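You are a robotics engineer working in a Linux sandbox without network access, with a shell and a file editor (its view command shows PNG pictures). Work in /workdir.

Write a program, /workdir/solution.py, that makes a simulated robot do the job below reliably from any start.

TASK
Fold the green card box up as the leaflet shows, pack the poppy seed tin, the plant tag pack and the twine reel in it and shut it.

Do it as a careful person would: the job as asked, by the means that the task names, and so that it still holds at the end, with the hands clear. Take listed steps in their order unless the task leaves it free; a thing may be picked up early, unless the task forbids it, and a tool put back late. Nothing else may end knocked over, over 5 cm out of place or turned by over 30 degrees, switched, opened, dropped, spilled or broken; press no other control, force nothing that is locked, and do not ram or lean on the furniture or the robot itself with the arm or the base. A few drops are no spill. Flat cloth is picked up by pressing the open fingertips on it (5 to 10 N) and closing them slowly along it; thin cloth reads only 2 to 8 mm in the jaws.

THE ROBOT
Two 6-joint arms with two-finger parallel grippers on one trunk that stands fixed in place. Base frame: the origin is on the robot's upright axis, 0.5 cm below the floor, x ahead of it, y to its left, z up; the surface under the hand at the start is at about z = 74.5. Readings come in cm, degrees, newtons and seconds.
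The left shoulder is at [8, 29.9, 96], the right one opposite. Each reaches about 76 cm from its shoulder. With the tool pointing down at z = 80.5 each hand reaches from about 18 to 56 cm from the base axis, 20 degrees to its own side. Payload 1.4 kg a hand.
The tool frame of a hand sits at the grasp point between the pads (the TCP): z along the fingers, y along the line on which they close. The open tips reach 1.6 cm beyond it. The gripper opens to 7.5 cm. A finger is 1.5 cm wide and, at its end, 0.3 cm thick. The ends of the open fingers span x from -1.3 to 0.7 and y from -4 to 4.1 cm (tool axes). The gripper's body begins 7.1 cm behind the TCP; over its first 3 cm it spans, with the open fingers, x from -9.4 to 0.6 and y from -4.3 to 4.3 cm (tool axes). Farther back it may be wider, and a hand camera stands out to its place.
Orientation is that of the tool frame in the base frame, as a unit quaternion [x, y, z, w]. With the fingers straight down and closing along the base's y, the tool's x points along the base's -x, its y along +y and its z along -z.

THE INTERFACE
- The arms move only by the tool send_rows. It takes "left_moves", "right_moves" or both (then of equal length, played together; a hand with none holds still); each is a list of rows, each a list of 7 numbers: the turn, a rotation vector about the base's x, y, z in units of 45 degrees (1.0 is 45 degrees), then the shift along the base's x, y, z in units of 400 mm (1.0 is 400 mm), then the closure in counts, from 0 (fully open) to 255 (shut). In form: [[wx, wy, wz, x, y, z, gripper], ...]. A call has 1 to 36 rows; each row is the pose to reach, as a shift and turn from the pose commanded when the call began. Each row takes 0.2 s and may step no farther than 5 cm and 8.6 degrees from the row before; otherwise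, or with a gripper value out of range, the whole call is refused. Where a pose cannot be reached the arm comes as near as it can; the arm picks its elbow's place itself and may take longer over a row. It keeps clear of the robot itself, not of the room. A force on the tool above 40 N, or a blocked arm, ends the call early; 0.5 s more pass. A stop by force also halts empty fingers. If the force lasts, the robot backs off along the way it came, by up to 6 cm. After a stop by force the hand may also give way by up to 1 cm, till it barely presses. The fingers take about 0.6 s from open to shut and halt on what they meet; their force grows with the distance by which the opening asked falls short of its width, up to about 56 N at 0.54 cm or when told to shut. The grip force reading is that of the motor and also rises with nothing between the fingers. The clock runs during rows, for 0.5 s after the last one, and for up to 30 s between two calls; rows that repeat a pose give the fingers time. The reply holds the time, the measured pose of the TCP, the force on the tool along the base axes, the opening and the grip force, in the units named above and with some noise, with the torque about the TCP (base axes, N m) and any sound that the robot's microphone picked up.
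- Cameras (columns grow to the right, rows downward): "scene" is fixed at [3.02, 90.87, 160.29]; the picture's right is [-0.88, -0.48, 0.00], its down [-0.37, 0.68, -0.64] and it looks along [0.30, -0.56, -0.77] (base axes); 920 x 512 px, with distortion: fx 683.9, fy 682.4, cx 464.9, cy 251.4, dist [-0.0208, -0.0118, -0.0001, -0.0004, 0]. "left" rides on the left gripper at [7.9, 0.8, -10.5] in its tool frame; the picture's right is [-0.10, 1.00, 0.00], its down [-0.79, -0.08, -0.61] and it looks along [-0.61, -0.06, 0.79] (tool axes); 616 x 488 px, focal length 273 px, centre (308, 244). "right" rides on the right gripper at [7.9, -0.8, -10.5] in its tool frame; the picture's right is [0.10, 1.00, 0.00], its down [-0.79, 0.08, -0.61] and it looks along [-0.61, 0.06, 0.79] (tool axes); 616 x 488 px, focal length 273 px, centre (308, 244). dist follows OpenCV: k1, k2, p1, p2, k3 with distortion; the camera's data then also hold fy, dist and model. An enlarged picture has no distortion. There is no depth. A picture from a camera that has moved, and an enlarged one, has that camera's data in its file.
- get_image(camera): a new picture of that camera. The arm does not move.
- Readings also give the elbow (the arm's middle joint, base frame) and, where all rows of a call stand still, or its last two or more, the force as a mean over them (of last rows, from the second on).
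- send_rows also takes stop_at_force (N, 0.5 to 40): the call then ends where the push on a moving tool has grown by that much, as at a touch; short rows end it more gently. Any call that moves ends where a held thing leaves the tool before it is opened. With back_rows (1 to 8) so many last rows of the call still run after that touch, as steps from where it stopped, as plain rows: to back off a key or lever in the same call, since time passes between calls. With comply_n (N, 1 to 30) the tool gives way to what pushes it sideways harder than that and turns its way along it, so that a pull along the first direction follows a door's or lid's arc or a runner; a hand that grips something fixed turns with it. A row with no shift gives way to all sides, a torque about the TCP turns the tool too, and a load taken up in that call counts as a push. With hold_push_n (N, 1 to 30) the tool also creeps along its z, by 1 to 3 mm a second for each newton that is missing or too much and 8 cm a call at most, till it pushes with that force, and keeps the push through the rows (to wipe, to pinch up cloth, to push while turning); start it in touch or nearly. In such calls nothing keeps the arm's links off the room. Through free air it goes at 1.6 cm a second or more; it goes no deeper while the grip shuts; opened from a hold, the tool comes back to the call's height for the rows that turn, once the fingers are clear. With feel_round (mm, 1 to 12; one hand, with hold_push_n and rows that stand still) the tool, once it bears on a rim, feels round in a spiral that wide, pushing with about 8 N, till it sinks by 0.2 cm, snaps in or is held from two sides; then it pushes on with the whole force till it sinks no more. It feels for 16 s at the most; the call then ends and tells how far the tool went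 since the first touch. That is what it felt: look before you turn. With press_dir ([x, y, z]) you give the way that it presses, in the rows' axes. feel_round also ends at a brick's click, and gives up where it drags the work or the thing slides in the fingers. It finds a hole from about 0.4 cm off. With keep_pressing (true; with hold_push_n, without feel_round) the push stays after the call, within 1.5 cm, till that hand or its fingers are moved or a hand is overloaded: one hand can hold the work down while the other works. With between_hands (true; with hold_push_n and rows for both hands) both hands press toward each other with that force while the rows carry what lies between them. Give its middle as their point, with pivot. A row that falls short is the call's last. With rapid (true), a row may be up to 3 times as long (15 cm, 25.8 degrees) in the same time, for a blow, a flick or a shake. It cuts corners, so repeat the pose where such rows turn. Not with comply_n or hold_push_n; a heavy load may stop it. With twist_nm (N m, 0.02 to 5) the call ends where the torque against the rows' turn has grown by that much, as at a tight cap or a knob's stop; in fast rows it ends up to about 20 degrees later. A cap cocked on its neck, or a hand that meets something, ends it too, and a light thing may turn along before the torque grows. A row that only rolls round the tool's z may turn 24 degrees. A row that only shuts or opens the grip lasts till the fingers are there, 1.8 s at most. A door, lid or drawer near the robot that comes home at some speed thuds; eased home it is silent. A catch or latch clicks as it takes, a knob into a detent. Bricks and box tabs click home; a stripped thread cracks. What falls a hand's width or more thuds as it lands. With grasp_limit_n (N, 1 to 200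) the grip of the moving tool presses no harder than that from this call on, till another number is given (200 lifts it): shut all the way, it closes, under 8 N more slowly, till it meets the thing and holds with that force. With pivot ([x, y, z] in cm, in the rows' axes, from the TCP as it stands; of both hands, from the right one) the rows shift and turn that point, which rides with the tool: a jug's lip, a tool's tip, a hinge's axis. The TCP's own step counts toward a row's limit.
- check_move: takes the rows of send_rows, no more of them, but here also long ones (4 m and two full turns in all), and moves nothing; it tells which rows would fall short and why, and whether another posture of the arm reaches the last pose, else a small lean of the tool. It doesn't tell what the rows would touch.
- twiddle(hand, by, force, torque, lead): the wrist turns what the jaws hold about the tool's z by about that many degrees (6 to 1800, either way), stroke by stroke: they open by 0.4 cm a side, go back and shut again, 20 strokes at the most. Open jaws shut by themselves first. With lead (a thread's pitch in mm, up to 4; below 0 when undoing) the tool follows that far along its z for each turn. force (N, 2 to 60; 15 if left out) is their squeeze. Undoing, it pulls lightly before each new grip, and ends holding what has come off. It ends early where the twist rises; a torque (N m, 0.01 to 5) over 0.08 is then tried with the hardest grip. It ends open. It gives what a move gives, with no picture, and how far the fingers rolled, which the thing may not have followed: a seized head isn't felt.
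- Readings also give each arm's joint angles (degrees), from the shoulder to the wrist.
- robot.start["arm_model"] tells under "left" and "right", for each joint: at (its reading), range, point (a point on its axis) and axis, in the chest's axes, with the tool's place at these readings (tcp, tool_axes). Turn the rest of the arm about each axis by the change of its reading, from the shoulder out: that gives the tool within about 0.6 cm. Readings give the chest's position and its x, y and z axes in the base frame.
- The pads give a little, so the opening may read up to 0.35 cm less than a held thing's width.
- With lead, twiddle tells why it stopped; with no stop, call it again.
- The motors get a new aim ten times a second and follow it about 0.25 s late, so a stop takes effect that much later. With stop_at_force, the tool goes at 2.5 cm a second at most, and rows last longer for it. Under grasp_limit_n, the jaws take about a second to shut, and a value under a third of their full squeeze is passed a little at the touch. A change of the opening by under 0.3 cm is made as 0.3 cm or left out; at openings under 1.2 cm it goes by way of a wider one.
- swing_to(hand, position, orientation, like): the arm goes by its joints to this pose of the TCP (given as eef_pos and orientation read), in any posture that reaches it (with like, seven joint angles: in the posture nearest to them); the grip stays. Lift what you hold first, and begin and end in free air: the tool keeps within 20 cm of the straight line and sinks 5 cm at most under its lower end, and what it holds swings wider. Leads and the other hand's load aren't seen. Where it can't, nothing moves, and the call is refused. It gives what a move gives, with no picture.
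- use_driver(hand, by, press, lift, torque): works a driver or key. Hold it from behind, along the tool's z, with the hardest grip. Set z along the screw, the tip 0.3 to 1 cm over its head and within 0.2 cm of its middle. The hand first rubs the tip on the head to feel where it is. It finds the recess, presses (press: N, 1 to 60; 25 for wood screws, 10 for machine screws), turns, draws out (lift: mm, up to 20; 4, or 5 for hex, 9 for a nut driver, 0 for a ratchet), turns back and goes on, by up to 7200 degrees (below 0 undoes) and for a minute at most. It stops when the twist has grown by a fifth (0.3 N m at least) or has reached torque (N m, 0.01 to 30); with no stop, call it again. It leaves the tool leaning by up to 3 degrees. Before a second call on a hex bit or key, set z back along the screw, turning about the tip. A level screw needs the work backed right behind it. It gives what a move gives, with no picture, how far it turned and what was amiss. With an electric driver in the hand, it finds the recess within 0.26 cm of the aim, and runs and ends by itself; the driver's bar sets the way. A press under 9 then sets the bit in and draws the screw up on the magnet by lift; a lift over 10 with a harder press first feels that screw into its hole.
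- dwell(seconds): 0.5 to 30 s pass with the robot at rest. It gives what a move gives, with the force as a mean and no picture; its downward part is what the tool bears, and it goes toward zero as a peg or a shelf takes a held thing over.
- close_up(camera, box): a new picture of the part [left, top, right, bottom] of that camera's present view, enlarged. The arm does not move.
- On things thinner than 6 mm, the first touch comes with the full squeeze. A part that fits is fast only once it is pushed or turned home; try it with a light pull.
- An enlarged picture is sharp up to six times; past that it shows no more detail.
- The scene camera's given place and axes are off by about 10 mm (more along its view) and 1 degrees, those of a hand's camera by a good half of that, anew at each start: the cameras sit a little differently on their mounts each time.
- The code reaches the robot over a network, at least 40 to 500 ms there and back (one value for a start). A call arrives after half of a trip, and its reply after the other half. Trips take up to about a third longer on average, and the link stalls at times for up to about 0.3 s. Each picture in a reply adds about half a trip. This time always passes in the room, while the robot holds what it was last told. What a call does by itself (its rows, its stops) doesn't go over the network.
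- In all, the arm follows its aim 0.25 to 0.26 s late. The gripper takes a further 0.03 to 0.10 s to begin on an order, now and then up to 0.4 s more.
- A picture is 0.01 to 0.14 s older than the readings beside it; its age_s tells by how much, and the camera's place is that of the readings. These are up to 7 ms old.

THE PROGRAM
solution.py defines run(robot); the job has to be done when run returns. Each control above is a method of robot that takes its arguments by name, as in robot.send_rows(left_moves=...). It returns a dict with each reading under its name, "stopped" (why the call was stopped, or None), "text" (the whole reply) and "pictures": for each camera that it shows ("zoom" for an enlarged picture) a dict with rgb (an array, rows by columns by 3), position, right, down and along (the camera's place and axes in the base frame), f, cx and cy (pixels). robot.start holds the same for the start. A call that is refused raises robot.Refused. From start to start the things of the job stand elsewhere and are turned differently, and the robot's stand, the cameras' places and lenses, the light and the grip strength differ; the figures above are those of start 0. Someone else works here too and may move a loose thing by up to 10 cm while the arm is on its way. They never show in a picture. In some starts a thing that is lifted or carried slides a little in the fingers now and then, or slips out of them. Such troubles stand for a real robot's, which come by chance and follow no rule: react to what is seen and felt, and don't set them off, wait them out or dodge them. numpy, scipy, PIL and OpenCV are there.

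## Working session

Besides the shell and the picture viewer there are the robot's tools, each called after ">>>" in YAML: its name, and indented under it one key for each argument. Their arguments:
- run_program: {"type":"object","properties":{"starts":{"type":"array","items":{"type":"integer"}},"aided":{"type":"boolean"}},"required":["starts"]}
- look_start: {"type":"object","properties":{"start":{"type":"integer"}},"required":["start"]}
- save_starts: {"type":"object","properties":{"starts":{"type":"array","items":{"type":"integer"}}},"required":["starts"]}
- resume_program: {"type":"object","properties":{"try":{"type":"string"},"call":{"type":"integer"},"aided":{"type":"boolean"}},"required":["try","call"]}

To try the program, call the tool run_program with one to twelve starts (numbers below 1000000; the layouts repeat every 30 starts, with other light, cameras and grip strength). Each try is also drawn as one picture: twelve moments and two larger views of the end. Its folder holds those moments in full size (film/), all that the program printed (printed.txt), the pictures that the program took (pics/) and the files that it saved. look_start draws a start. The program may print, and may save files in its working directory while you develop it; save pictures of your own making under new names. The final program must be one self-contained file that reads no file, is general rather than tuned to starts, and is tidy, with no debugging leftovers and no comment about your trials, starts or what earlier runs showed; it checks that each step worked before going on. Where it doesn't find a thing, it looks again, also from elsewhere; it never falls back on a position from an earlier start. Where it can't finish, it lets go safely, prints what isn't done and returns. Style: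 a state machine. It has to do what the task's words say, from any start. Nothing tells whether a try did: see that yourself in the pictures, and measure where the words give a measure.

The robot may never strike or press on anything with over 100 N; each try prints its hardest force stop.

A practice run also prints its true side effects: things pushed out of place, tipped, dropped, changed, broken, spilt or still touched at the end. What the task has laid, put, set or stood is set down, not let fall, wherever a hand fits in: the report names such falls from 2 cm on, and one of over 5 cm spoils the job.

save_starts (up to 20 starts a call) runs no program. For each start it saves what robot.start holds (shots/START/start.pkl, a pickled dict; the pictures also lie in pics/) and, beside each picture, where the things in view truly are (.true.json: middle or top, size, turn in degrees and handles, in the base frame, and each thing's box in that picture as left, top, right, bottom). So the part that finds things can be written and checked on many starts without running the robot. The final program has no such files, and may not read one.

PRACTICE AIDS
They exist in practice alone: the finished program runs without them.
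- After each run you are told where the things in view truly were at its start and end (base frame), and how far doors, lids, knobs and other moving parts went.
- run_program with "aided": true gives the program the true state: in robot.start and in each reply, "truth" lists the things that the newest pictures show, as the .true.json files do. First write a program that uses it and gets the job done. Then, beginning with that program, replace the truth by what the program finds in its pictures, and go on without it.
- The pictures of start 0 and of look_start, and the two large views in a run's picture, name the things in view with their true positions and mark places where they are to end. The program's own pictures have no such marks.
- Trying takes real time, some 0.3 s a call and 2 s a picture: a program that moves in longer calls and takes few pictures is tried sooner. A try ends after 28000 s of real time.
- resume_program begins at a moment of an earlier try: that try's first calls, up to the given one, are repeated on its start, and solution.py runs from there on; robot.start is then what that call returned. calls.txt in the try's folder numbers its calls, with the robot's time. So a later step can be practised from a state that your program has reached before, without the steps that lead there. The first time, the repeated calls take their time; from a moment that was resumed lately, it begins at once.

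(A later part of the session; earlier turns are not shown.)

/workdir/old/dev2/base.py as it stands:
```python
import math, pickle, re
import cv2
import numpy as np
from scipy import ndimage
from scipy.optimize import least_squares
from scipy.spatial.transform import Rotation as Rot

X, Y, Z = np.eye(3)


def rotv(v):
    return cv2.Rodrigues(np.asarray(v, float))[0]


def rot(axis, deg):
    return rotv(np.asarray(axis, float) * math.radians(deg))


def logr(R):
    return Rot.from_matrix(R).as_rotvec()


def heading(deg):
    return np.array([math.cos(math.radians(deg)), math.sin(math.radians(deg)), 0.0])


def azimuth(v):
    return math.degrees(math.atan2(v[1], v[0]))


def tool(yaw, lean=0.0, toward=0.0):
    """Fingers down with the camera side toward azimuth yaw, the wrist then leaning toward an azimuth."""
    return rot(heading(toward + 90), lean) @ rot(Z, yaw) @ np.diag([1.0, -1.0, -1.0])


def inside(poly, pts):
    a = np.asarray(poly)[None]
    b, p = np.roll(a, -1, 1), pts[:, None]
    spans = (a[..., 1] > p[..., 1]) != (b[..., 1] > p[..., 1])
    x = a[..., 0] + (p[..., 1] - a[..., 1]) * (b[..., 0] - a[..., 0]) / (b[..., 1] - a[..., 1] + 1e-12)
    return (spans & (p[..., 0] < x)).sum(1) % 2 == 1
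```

```bash
cd /workdir; wc -l dev/{base,kin,model,see,goods,arm,ops,cal,aid,job}.py; cat dev/base.py dev/arm.py
```

```text
   48 dev/base.py
   44 dev/kin.py
   80 dev/model.py
  223 dev/see.py
   88 dev/goods.py
  172 dev/arm.py
  575 dev/ops.py
   26 dev/cal.py
  109 dev/aid.py
  240 dev/job.py
 1605 total
import collections
import copy
import math
import re

import cv2
import numpy as np
from scipy import ndimage
from scipy.optimize import least_squares
from scipy.spatial import cKDTree
from scipy.spatial.transform import Rotation as Rot

X, Y, Z = np.eye(3)


def rotv(v):
    return cv2.Rodrigues(np.asarray(v, float))[0]


def rot(axis, deg):
    return rotv(np.asarray(axis, float) * math.radians(deg))


def logr(R):
    return Rot.from_matrix(R).as_rotvec()


def heading(deg):
    return np.array([math.cos(math.radians(deg)), math.sin(math.radians(deg)), 0.0])


def azimuth(v):
    return math.degrees(math.atan2(v[1], v[0]))


def tool(yaw, lean=0.0, toward=0.0):
    """Fingers down with the camera side toward azimuth yaw, the wrist then leaning toward an azimuth."""
    return rot(heading(toward + 90), lean) @ rot(Z, yaw) @ np.diag([1.0, -1.0, -1.0])


def inside(poly, pts):
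    a = np.asarray(poly)[None]
    b, p = np.roll(a, -1, 1), pts[:, None]
    spans = (a[..., 1] > p[..., 1]) != (b[..., 1] > p[..., 1])
    x = a[..., 0] + (p[..., 1] - a[..., 1]) * (b[..., 0] - a[..., 0]) / (b[..., 1] - a[..., 1] + 1e-12)
    return (spans & (p[..., 0] < x)).sum(1) % 2 == 1


TIP = np.array([0.15, 0.0, 1.55])
LAG = np.array([0.2, 1.2, 0.8, 0.7, 0.65, 0.85])
SAG = np.array([0, 0, 0.4, -0.1, 0, 0])
STIFF = np.array([80.0, 80, 80, 10, 10, 10]) / 1.1
CAM_R = {h: Rot.from_matrix(np.array([[-0.0974 * s, 0.9952, 0], [-0.787, -0.0768 * s, -0.6122], [-0.6093, -0.0597 * s, 0.7907]]).T).as_matrix() for h, s in SIDE.items()}
CAM_P = {h: np.array([7.9, 0.785 * s, -10.39]) for h, s in SIDE.items()}
TIP_MARKS = np.array([[0.68, -3.85, 1.52], [0.68, 3.85, 1.52]])


def finger_surface():
    """Points on the finger whose pad faces -y, from the middle of the pad's end."""
    pts = []
    for depth in np.arange(0, 7.01, 0.2):
        back = np.interp(depth, [0, 2, 4, 6, 7], [-0.4, -1.6, -3.0, -6.0, -9.4])
        thick = np.interp(depth, [0, 2.5, 6.5], [0.28, 0.7, 2.5])
        for x in np.linspace(back, 0.6, 3 + int(2 * (0.6 - back))):
            pts += [(x - TIP[0], 0, -depth), (x - TIP[0], thick, -depth)]
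    return np.array(pts)


FINGER = finger_surface()
HAND_HULL = np.vstack([np.mgrid[-9.4:0.7:1.25, -4.3:4.4:1.07, -7.1:-7].reshape(3, -1).T,  # the gripper's body and its camera
                       np.mgrid[6.4:10.9:1.1, -2.2:2.3:1.1, -13.6:-9.1:1.1].reshape(3, -1).T]) - TIP


class Trouble(Exception):
    """A step cannot go on as planned."""


class Arm:
    def __init__(s, bot, h):
        s.bot, s.name, s.side = bot, h, SIDE[h]
        s.off, s.mount = np.zeros(6), np.zeros(6)
        s.cmd = (*s.measured(), 255 * max(0, 1 - s.opening() / 7.5))
        s.restart()

    def opening(s):
        return s.bot.last[s.name + "_opening"]

    def measured(s):
        r = s.bot.last
        return np.array(r[s.name + "_eef_pos"], float), Rot.from_quat(r[s.name + "_orientation"]).as_matrix()

    def restart(s):
        """Plan on from where the arm has got to."""
        s.aim, s.gap, s.way, s.force = s.q(), 7.5 * (1 - s.cmd[2] / 255), np.zeros(6), np.zeros(3)

    def q(s):
        return joints_of(s.bot.last, s.name)

    def tip(s, q=None):
        p, T = fk(s.name, (s.q() if q is None else q) + s.off)
        return p + T @ TIP, T

    def target(s):
        return s.tip(s.aim)

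    def camera(s, q=None, off=None, mount=None):
        off = s.off if off is None else off
        m = s.mount if mount is None else mount
        p, T = fk(s.name, (s.q() if q is None else q) + off)
        return T @ rotv(np.radians(m[:3])) @ CAM_R[s.name], p + T @ (CAM_P[s.name] + m[3:])

    def view(s):
        return View(s.bot.picture(s.name), *s.camera())

    def margin(s, p, T):
        q, m = ik(s.name, p - T @ TIP, T)
        return m if q is None else min(m, np.min(q - s.off - LOW), np.min(HIGH - q + s.off))

    def solve(s, p, T):
        if s.margin(p, T) < -2:
            raise Trouble(f"the {s.name} hand cannot reach {np.round(p)}")
        return ik(s.name, p - T @ TIP, T)[0] - s.off

    def plan(s, ways, step=2.5, turn=5.5):
        """Rows (joints, gap, force) through waypoints with p, R, gap, force; 'swing' goes by the joints."""
        q, gap, force, rows = s.aim, s.gap, s.force, []
        for w in ways:
            p, R = s.tip(q)
            p1, R1, gap1, force1 = w.get("p", p), w.get("R", R), w.get("gap", gap), np.array(w.get("force", force), float)
            rv, q1 = logr(R1 @ R.T), s.solve(p1, R1)
            n = max(w.get("n", 1), np.linalg.norm(p1 - p) / step, math.degrees(np.linalg.norm(rv)) / turn)
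            if w.get("swing"):
                n = max(n / 1.3, np.abs(q1 - q).max() / 7, 1)
            n = math.ceil(n - 1e-6)
            for t in np.arange(1, n + 1) / n:
                qt = q + (q1 - q) * t if w.get("swing") else s.solve(p + (p1 - p) * t, rotv(rv * t) @ R)
                rows.append((qt, gap + (gap1 - gap) * t, force + (force1 - force) * t))
                s.bot.planned(s, rows[-1], w)
            q, gap, force = q1, gap1, force1
        return rows

    def command(s, q, gap, force):
        """The pose to ask for so that the soft joints come to q and push with that force."""
        s.way = np.clip(s.way + (q - s.aim) / 0.15, -1, 1)
        s.aim, s.gap, s.force = q, gap, force
        p, T, points, axes = fk(s.name, q, True)
        torque = (axes * np.cross(p + T @ TIP - points, force)).sum(1) / 100
        asked = q - SAG + LAG * s.way + np.degrees(torque / STIFF)
        return (*fk(s.name, np.clip(asked, LOW + 0.5, HIGH - 0.5)), 255 * (1 - gap / 7.5))

    def shortfall(s, along, free):
        """The push that is missing to bring the fingertips to their target."""
        p, T, points, axes = fk(s.name, s.aim, True)
        J = np.cross(axes, p + T @ TIP - points)
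        J, error = J @ along * free, (s.target()[0] - s.tip()[0]) @ along * free
        return np.linalg.solve((J.T / STIFF) @ J / 100 + 0.02 * np.eye(3), error)

    def move(s, *ways, step=2.5, turn=5.5, **options):
        s.bot.play({s: s.plan(ways, step, turn)}, **options)


class Bot:
    def __init__(s, robot):
        s.robot, s.last, s.clicks = robot, robot.start, 0
        s.arms = s.left, s.right = Arm(s, "left"), Arm(s, "right")

    def planned(s, arm, row, way):
        pass

    def call(s, name, **args):
        return getattr(s.robot, name)(**args)

    def rows(s, steps):
        return {arm.name + "_moves": [[*map(float, logr(R @ arm.cmd[1].T) * 4 / math.pi), *map(float, (p - arm.cmd[0]) / 40), float(np.clip(grip, 0, 255))]
                                      for p, R, grip in (step[arm] for step in steps)] for arm in steps[0]}

    def cleared(s, steps):
        """The steps, bent outward where an arm would come too near the robot itself."""
        for _ in range(6):
            text = s.call("check_move", **s.rows(steps))["text"]
            short = {arm: [int(n) for rows in re.findall(arm.name + r" hand would fall short: row ([\d, ]*\d)", text) for n in rows.split(",")] for arm in steps[0]}
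            if not any(short.values()):
                return steps
            for arm, rows in short.items():
                for i, step in enumerate(steps, 1):
                    share = max([0] + [1 - abs(i - row) / 5 for row in rows])
                    step[arm] = (step[arm][0] + 0.6 * share * heading(35 * arm.side), *step[arm][1:])
        raise Trouble("the way is not free: " + text)

    def play(s, plans, rest=0, **options):
        """Send planned rows. Card that springs from between the fingers ends a call; the rest is then sent anew."""
        goals = [{arm: arm.command(*rows[min(i, len(rows) - 1)]) for arm, rows in plans.items()} for i in range(max(map(len, plans.values())) + rest)]
        while goals:
            steps, last = [], {arm: arm.cmd for arm in goals[0]}
            for goal in goals:
                change = {arm: (goal[arm][0] - p, logr(goal[arm][1] @ R.T), goal[arm][2] - grip) for arm, (p, R, grip) in last.items()}
                n = math.ceil(max(max(1, np.linalg.norm(dp) / 4.3, math.degrees(np.linalg.norm(dr)) / 8.2) for dp, dr, _ in change.values()) - 1e-6)
                for t in np.arange(1, n + 1) / n:
                    steps.append({arm: (last[arm][0] + dp * t, rotv(dr * t) @ last[arm][1], last[arm][2] + dg * t) for arm, (dp, dr, dg) in change.items()})
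                last = goal
            part, goals = s.cleared(steps[:36]), steps[36:]
            s.last = s.call("send_rows", **s.rows(part), **options)
            s.clicks += s.last["text"].count("click")
            for arm, cmd in part[-1].items():
                arm.cmd = cmd
            if s.last["stopped"]:
                row = re.search(r"row (\d+).*left the tool", s.last["stopped"])
                if row:
                    goals, options = [{arm: step.get(arm, arm.cmd) for arm in s.arms} for step in steps[min(int(row[1]), len(steps) - 1):]], {}
                for arm in s.arms:
                    arm.cmd = (*arm.measured(), arm.cmd[2])
                if not row:
                    raise Trouble(s.last["stopped"])

    def wait(s, seconds):
        s.last = s.call("dwell", seconds=seconds)
        s.clicks += s.last["text"].count("click")

    def picture(s, camera):
        return s.call("get_image", camera=camera)["pictures"][camera]
```

```bash
cd /workdir; cat dev/job.py dev/aid.py
```

```text
# ---------------------------------------------------------------- the job

SLOTS = {TIN: (2.6, 4.4), PACK: (-2.3, 0.0), REEL: (2.6, -4.2)}
LID_OPEN = {"back": 49, "lid": 42}


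class Job(Dev):
    """The states of the job. Each returns the state to go on with: the next one only once its step is seen to be done."""

    def __init__(s, bot):
        super().__init__(bot)
        s.tray, s.tray_y, s.interrupted = None, None, None

    def reached(s, panel, angle):
        """Whether a crease stands at this angle; from now on each look measures it afresh."""
        s.shapes = [{panel: 2}]
        return s.box.angles[panel] > angle

    def find_blank(s):
        views = [View(s.bot.picture(camera)) for camera in ("scene", "left", "right")]
        s.box = search_box(views, Box(np.eye(3), np.array([0, 0, 74.5])))
        s.look(s.left)
        return s.find_tray

    def find_tray(s):
        """The goods lie in a row on the tray; the work keeps to the left of that row."""
        s.goods = {}
        for name in (REEL, TIN):
            if name not in s.goods:
                s.spot(name, [s.box.p - 27 * Y, s.box.p - 40 * Y])
        reel, tin = s.goods[REEL].p, s.goods[TIN].p
        s.tray = (reel + tin) / 2
        s.tray_y = s.tray[1] + min(0.76 * abs(reel[1] - tin[1]), 1.6)
        s.traynote()
        return s.place_blank

    def place_blank(s):
        turn, place = -azimuth(s.box.R[:, 0]), np.array([36.5, s.tray_y + 23.8])
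        if abs(turn) > 35:
            place = np.array([38, s.tray_y + 25])
        off = np.linalg.norm(place - s.box.p[:2])
        if s.calibrated and off < 1.6 and abs(turn) < 4 and s.box.p[1] > place[1] - 0.8:
            return s.right_side
        if not s.calibrated and off < 2.5 and abs(turn) < 8:
            return s.calibrate
        if np.linalg.norm(s.box.p[:2] - [6, -30]) > 67 and off > 2:
            s.aside(s.right)
            s.drag([s.left], place, 0)
        else:
            s.drag([s.left, s.right], place, np.clip(turn, -40, 40))
        s.aside(s.right)
        s.look(s.left)
        return s.place_blank

    def calibrate(s):
        sightings = {arm: [] for arm in s.bot.arms}

        def sight(arm, near):
            _, (view,), fitting, sought = fit_box([arm.view()], s.box, (0.001,) * 4, None, (3, 2), (40, 30, 20, 12, 8, 5, 3, 3, 3))
            if fitting > max(30, 0.3 * sought):
                sightings[arm].append((arm.q(), view, 14 * Z if near else view.R.T @ (s.box.p - view.p)))
        for arm in s.bot.arms:
            s.aim(arm, s.box.p)
            sight(arm, False)
            for (u, v, z), posture in CALIBRATION_POSES:
                inward = heading(azimuth([6 - s.box.p[0], 30 * arm.side - s.box.p[1]]))
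                way, = s.within_reach(arm, lambda extra: [dict(p=s.box.at(u, v * arm.side, z) + inward * extra / 4, R=s.T(arm, *posture, extra), gap=7.5)], 46)
                arm.move(*s.travel(arm, way), rest=1)
                sight(arm, True)
            s.aside(arm)
            sight(arm, False)
        if min(map(len, sightings.values())) < 4:
            return s.find_blank
        s.box, misfit = calibrate(sightings, s.box)
        s.calibrated = misfit < 4
        s.calnote(misfit)
        s.look(s.left)
        return s.find_tray

    def raise_side(s, arm):
        """Prise a side's edge off the table and fold the side up."""
        panel = sided("side", arm.side)
        for _ in range(3):
            if s.box.angles[panel] < 8:
                s.prise_side(arm)
        if s.box.angles[panel] >= 8:
            s.fold_side(arm)

    def right_side(s):
        if s.reached("side-", 70):
            return s.left_side
        s.hold(s.left, 1.5, 3, (160, 26, 97), 24, (0, -5))
        s.raise_side(s.right)
        return s.right_side

    def left_side(s):
        if s.reached("side+", 70):
            return s.left_front_ear
        s.hold(s.right, 1.5, 2.5, (170, 32, 96), 24, (0, 5))
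        s.raise_side(s.left)
        return s.left_side

    def left_front_ear(s):
        if s.reached("fear+", 55):
            return s.right_front_ear
        s.slide(s.left, (42.5, s.tray_y + 20.5), 0)
        s.hold(s.right, 1.5, 2.5, (170, 32, 96), 24, (0, 5))
        s.fold_front_ear(s.left)
        return s.left_front_ear

    def right_front_ear(s):
        if s.reached("fear-", 55):
            return s.front_crease
        s.hold(s.left, 2.0, 4.0, (168, 24, 82), 27, (-7, 0))
        s.fold_front_ear(s.right)
        return s.right_front_ear

    def front_crease(s):
        if s.reached("front", 15):
            return s.front_wall
        s.let_go(s.left)
        s.tilt_front(s.left)
        return s.front_crease

    def front_wall(s):
        s.shapes = [{"front": 52, "top": 52, "inner": 60}, {"front": 45, "top": 10, "inner": 5}]
        if s.box.angles["front"] < 75:
            s.hold(s.left, 4.5, 8.3, (173, 7, 263), 22, (-3, 0), 7.5)
            s.bot.clicks = 0
            s.roll_front(s.right)
        elif s.bot.clicks >= 2 or DRY:
            s.box = s.box.but({"front": 89.5, "top": 90, "inner": 90})
            return s.left_back_ear
        else:
            s.hold(s.left, 3.5, 5.5, (173, 20, 90), 12)
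        s.lock_front(s.right)
        s.right.move(dict(p=s.box.at(-4, -12, 8)))
        s.aside(s.right)
        s.look(s.left)
        return s.front_wall

    def left_back_ear(s):
        if s.reached("bear+", 78):
            return s.right_back_ear
        s.slide(s.left, (35, s.tray_y + 21), 0)
        s.hold(s.right, -2.5, 4, (180, 28, 90), 10)
        s.fold_back_ear(s.left)
        return s.left_back_ear

    def right_back_ear(s):
        if s.reached("bear-", 78):
            return s.back_wall
        s.hold(s.left, -2.5, 4, (180, 28, 90), 10)
        s.fold_back_ear(s.right)
        return s.right_back_ear

    def back_wall(s):
        if s.reached("back", 25):
            return s.left_wing
        s.let_go(s.left)
        s.tilt_back(s.left)
        return s.back_wall

    def left_wing(s):
        if s.reached("wing+", 80):
            return s.right_wing
        s.slide(s.left, (31.5, max(9, s.tray_y + 20)), 16)
        s.fold_flap(s.left, "wing+", (19.8, 11.2), -1, 157, 12, -50, 3 * Y)
        return s.left_wing

    def right_wing(s):
        if s.reached("wing-", 80):
            return s.lid_flap
        s.slide(s.left, (32.5, max(16, s.tray_y + 21)), -42)
        s.fold_flap(s.left, "wing-", (19.8, -11.2), 1, 157, -10, 0)
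        return s.right_wing

    def lid_flap(s):
        if s.reached("tuck", 55):
            return s.pack_tin
        s.slide(s.left, (32.5, max(16, s.tray_y + 21)), -44)
        s.fold_flap(s.right, "tuck", (25.5, -4.5), 1, 130, -24, 8, sink=8)
        return s.lid_flap

    def packed(s, name):
        """Whether one of the goods is seen to lie in the box; if not, it is put there."""
        s.shapes = []
        s.slide(s.left, (38, max(10, s.tray_y + 19.5)), 0, 3)
        known = [s.goods[name].p] if name in s.goods else []
        if s.leeway(s.spot(name, known + [s.tray, s.box.p, s.box.at(0, -13), s.box.at(-10, 0)])) > 0:
            return True
        there = s.free_place(name, SLOTS[name])
        arm, take, put = s.grips(name, there)
        s.pick_up(arm, name, take)
        s.put_down(arm, name, put)
        s.goods[name] = there
        s.aside(s.right)
        s.look(s.left)
        return False

    def pack_tin(s):
        return s.pack_tags if s.packed(TIN) else s.pack_tin

    def pack_tags(s):
        return s.pack_reel if s.packed(PACK) else s.pack_tags

    def pack_reel(s):
        return s.shut_lid if s.packed(REEL) else s.pack_reel

    def lid_turn(s):
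        """How far the lid has come round from lying open: 180 degrees when it is shut."""
        return s.box.angles["back"] + s.box.angles["lid"]

    def shut_lid(s):
        s.shapes = [LID_OPEN, {"back": 88, "lid": 80}, {"back": 87, "lid": 88}]
        if s.lid_turn() > 174:
            return s.finish
        s.slide(s.left, (38.5, max(10, s.tray_y + 20)), 0, 3)
        s.aside(s.left)
        s.hold_front_wall(s.right)
        s.bring_lid_over(s.left)
        s.tuck_in(s.left)
        s.watch(s.right)
        for force in (10, 14, 18):
            if force == 10 or s.lid_turn() < 174:
                s.press_lid(s.left, force)
        s.look(s.left)
        return s.shut_lid

    def recover(s):
        """Get the hands free and see how things stand, then take the interrupted step up again."""
        s.release()
        if s.interrupted != "find_blank":
            s.aside(s.right)
            s.look(s.left)
        return getattr(s, s.interrupted)

    def finish(s):
        s.park(s.left)
        s.park(s.right)
import pickle, builtins, time
TRUE = {'left side': 'side+', 'right side': 'side-', 'left front ear': 'fear+', 'right front ear': 'fear-', 'left back ear': 'bear+', 'right back ear': 'bear-', 'front wall': 'front', 'wall top': 'top', 'inner wall': 'inner', 'back wall': 'back', 'lid': 'lid', 'left lid wing': 'wing+', 'right lid wing': 'wing-', 'lid flap': 'tuck', 'tuck': 'tuck'}
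LOG = []; SEEN = {}; SAVES = {}; LOOKS = []; DRY = False
def print(*a):
    if not DRY:
        with open('notes.txt', 'a') as f: builtins.print(*a, file=f)
    if a and a[0] in ('END',): builtins.print(*a)
def truth_box(truth):
    T = {t['name']: t for t in truth}
    if 'green card box' not in T: return None
    ref = {'left side': (0, 9.66), 'right side': (0, -9.66), 'front wall': (-6.66, 0), 'back wall': (6.66, 0)}
    A = [(0, 0)]; B = [T['green card box']['centre']]
    for k, v in ref.items():
        if 'green card box ' + k in T: A.append(v); B.append(T['green card box ' + k]['pivot'])
    A = np.array(A, float); B = np.array(B); a = A - A.mean(0); b = B[:, :2] - B[:, :2].mean(0)
    yaw = math.atan2((a[:, 0] * b[:, 1] - a[:, 1] * b[:, 0]).sum(), (a * b).sum()) if len(A) > 2 else math.radians(T['green card box']['yaw'] + 90)
    z = (B[:, 2].mean() + np.mean(T['green card box']['foot_top_z'])) / 2
    return Box(Rz(yaw), np.r_[B[:, :2].mean(0) - Rz(yaw)[:2, :2] @ A.mean(0), z], {**dict.fromkeys(PANELS, 0.), **{TRUE[t['name'][15:]]: t['now'] for t in truth if t['name'][15:] in TRUE}})
class DevBot(Bot):
    n = 0; truth = []; tag = ''; npic = 0
    def call(s, name, **args):
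        r = Bot.call(s, name, **args); s.n += 1
        if name == 'check_move':
            if 'short' in r['text']: print('CHECK', s.n, r['text'][:230])
            return r
        if r.get('truth'): s.truth = list({**{t['name']: t for t in s.truth}, **{t['name']: t for t in r['truth']}}.values())
        s.npic += name == 'get_image'
        LOG.append((s.n, name, s.tag, {k: v for k, v in r.items() if k != 'pictures'}, {c: {a: b for a, b in p.items() if a != 'rgb'} for c, p in (r.get('pictures') or {}).items()} if name == 'get_image' else {},
                    {a.name: dict(q=joints_of(r, a.name) if a.name + '_joint angles' in r else a.q(), aim=a.aim, off=a.off, mount=a.mount, gap=a.gap) for a in s.arms}))
        extra = [l for l in r.get('text', '').split('\n') if l and 'joints allow' not in l and not l.startswith(('time_s', 'left_', 'right_', 'chest', 'stops so far'))]
        if extra and name in ('send_rows', 'dwell'): print('TEXT', s.n, str(extra).replace('; the commanded pose is now the measured one', '').replace('the held thing left the tool', 'left'))
        return r
    def angles(s):
        return {TRUE.get(t['name'][15:], t['name']): t['now'] for t in s.truth if 'now' in t}
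class Dev(Moves):
    shift = (np.eye(3), np.zeros(3))
    def note(s, tag, arm):
        if DRY: return
        p = s.box.R.T @ (arm.tip()[0] - s.box.p); e = s.box.R.T @ (arm.tip()[0] - arm.target()[0]); r = s.bot.last
        b = [t for t in s.bot.truth if t['name'] == 'green card box']
        now = {k: round(v) for k, v in s.bot.angles().items()}
        if b: now['box'] = (*b[0]['centre'][:2], b[0]['yaw'] + 90, b[0]['tilt'])
        ch = ['%s %s' % kv for kv in now.items() if SEEN.get(kv[0], 0) != kv[1]]; SEEN.update(now)
        print(s.bot.n, tag, arm.name[0], p.round(1), 'e', e.round(1), 'F', np.round(r[arm.name + '_ft_force']).astype(int), 'g', r[arm.name + '_opening'], *ch)
    def calnote(s, misfit):
        t = truth_box(s.bot.truth)
        if t: s.shift = s.box.R @ t.R.T, s.box.p - t.p
        print('CAL', round(misfit, 2), s.shift[1].round(2), round(azimuth(s.shift[0][:, 0]), 1), [np.r_[a.off, a.mount].round(1) for a in s.bot.arms])
    def see(s, views, pose):
        if DRY:
            s.box = s.box.but({k: 14 for sh in s.shapes for k in sh if 'side' in k and not s.box.angles[k]}); return True
        prior = s.box
        box, share = locate_box(views, s.box, pose, (0.3, 0.15) if s.calibrated else (3, 0.7), s.shapes)
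        t = truth_box(s.bot.truth); msg = ''; loose = {k for sh in s.shapes for k in sh}
        if t:
            t = Box(s.shift[0] @ t.R, t.p + s.shift[1], t.angles)
            msg = 'err %s %.1f %s' % ((box.p - t.p)[:2].round(1), azimuth((box.R @ t.R.T)[:, 0]), ' '.join('%s %.0f/%.0f' % (k, box.angles[k], t.angles[k]) for k in NAMES if k in loose or abs(box.angles[k] - t.angles[k]) > 5))
        LOOKS.append(dict(tag=s.bot.tag, npic=s.bot.npic, cams=[(v.R, v.p, v.f) for v in views], prior=vars(prior), true=t and vars(t), pose=pose, loose=s.shapes, cal=s.calibrated))
        print(s.bot.n, 'LOOK', len(LOOKS) - 1, '%.2f' % share, box.p[:2].round(1), round(azimuth(box.R[:, 0])), msg or ' '.join('%s %.0f' % (k, box.angles[k]) for k in NAMES if k in loose or abs(box.angles[k] - prior.angles[k]) > 5))
        if CHEAT and s.calibrated:
            s.box = Box(t.R, np.r_[t.p[:2], s.box.p[2]], {k: (v or .01) if box.angles[k] else 0. for k, v in t.angles.items()}); return True
        if share > .45: s.box = box
        return share > .45
    def goodnote(s, found):
        T = {t['name']: t for t in s.bot.truth}
        if not DRY: print(s.bot.n, 'GOODS', np.round(SCORES, 1), *['%s %s%s' % (n[-4:], (s.box.R.T @ (g.p - s.box.p))[:2].round(1), ' e%s' % (g.p - T[n]['centre'] - s.shift[1])[:2].round(1) if n in T else '') for n, g in found.items()])
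    def gripnote(s, arm, lean, take, put):
        print('GRIP', arm.name, lean, *['%.1f yaw %.0f' % (w[0], azimuth(w[1]['R'][:, 0])) for w in (take, put)], (s.box.R.T @ (put[1]['p'] - s.box.p)).round(1))
    def traynote(s):
        if s.bot.truth: print('TRAY', round(s.tray_y, 1), round(s.true_tray(), 1))
    def true_thing(s, name):
        t = [t for t in s.bot.truth if t['name'] == name]
        t = t[0] if t else dict(centre=[{'t': 57, 'po': 41, 'pl': 49}[name[:1 + (name[0] == 'p')]], s.tray_y, 0], size=[3.5 if 'tag' in name else 5] * 2, yaw=-90, foot_top_z=[s.box.p[2] + .25, 0])
        return np.r_[t['centre'][:2], t['foot_top_z'][0]] + s.shift[1], min(t['size'][:2]), t['yaw'] + 90 if 'tag' in name else None
    def true_tray(s):
        P = np.array([s.true_thing(n)[0][:2] for n in SLOTS]); return np.polyval(np.polyfit(*P.T, 1), P[:, 0].mean() + np.array([-13, 13])).max()
    def save(s, name, k):
        st = dict(name=name, n=s.bot.n, clicks=s.bot.clicks, box=s.box and vars(s.box), holder=s.holder and s.holder.name, extra={k: v for k, v in vars(s).items() if k not in ('bot', 'box', 'holder', 'left', 'right', 'goods', 'carrying')}, goods={k: tuple(v) for k, v in s.goods.items()}, carrying=s.carrying and (s.carrying[0].name, s.carrying[1]),
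                  arms={a.name: {k: v for k, v in vars(a).items() if k != 'bot'} for a in s.bot.arms}, truth=s.bot.truth, last={k: v for k, v in s.bot.last.items() if k != 'pictures'})
        SAVES[name + (str(k) if k > 1 else '')] = pickle.dumps(st); s.bot.tag = name; print('==', name, k, s.bot.n, 't', s.bot.last.get('time_s'))
    def load(s, st):
        s.box = Box(**st['box']); s.bot.n = st['n']; s.bot.clicks = st['clicks']; s.bot.truth = st['truth']; vars(s).update(st['extra']); s.goods = {k: Thing(*v) for k, v in st['goods'].items()}; s.carrying = st['carrying'] and (getattr(s, st['carrying'][0]), st['carrying'][1]); s.holder = st['holder'] and getattr(s, st['holder'])
        for a in s.bot.arms: vars(a).update(st['arms'][a.name])
def run(robot):
    np.set_printoptions(suppress=True, linewidth=200)
    if RESUME:
        st = pickle.loads(bytes.fromhex(RESUME)); robot.start = {**st['last'], **robot.start}
        s = Job(DevBot(robot)); s.load(st); state = getattr(s, st['name'])
    else:
        s = Job(DevBot(robot)); s.bot.truth = robot.start.get('truth', []); state = s.find_blank
    if DRY: state = DRY(s)
    tries = {}
    try:
        while state:
            name = state.__name__; tries[name] = tries.get(name, 0) + 1
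            s.save(name, tries[name])
            if name == UNTIL: break
            if tries[name] > {'place_blank': 14, 'recover': 8}.get(name, 5): print('FAIL', name); break
            try:
                state = state()
            except (Trouble, robot.Refused) as e:
                if DRY: raise
                print('FAIL', name, s.bot.n, repr(e)[:200])
                if name != 'recover': s.interrupted = name
                state = s.recover
        print('END', {k: v for k, v in tries.items() if v > 2 or k == 'recover'}, name)
    finally:
        if not DRY:
            for n, d in (('log', LOG), ('saves', SAVES), ('looks', LOOKS)): pickle.dump(d, open(n + '.pkl', 'wb'))
```

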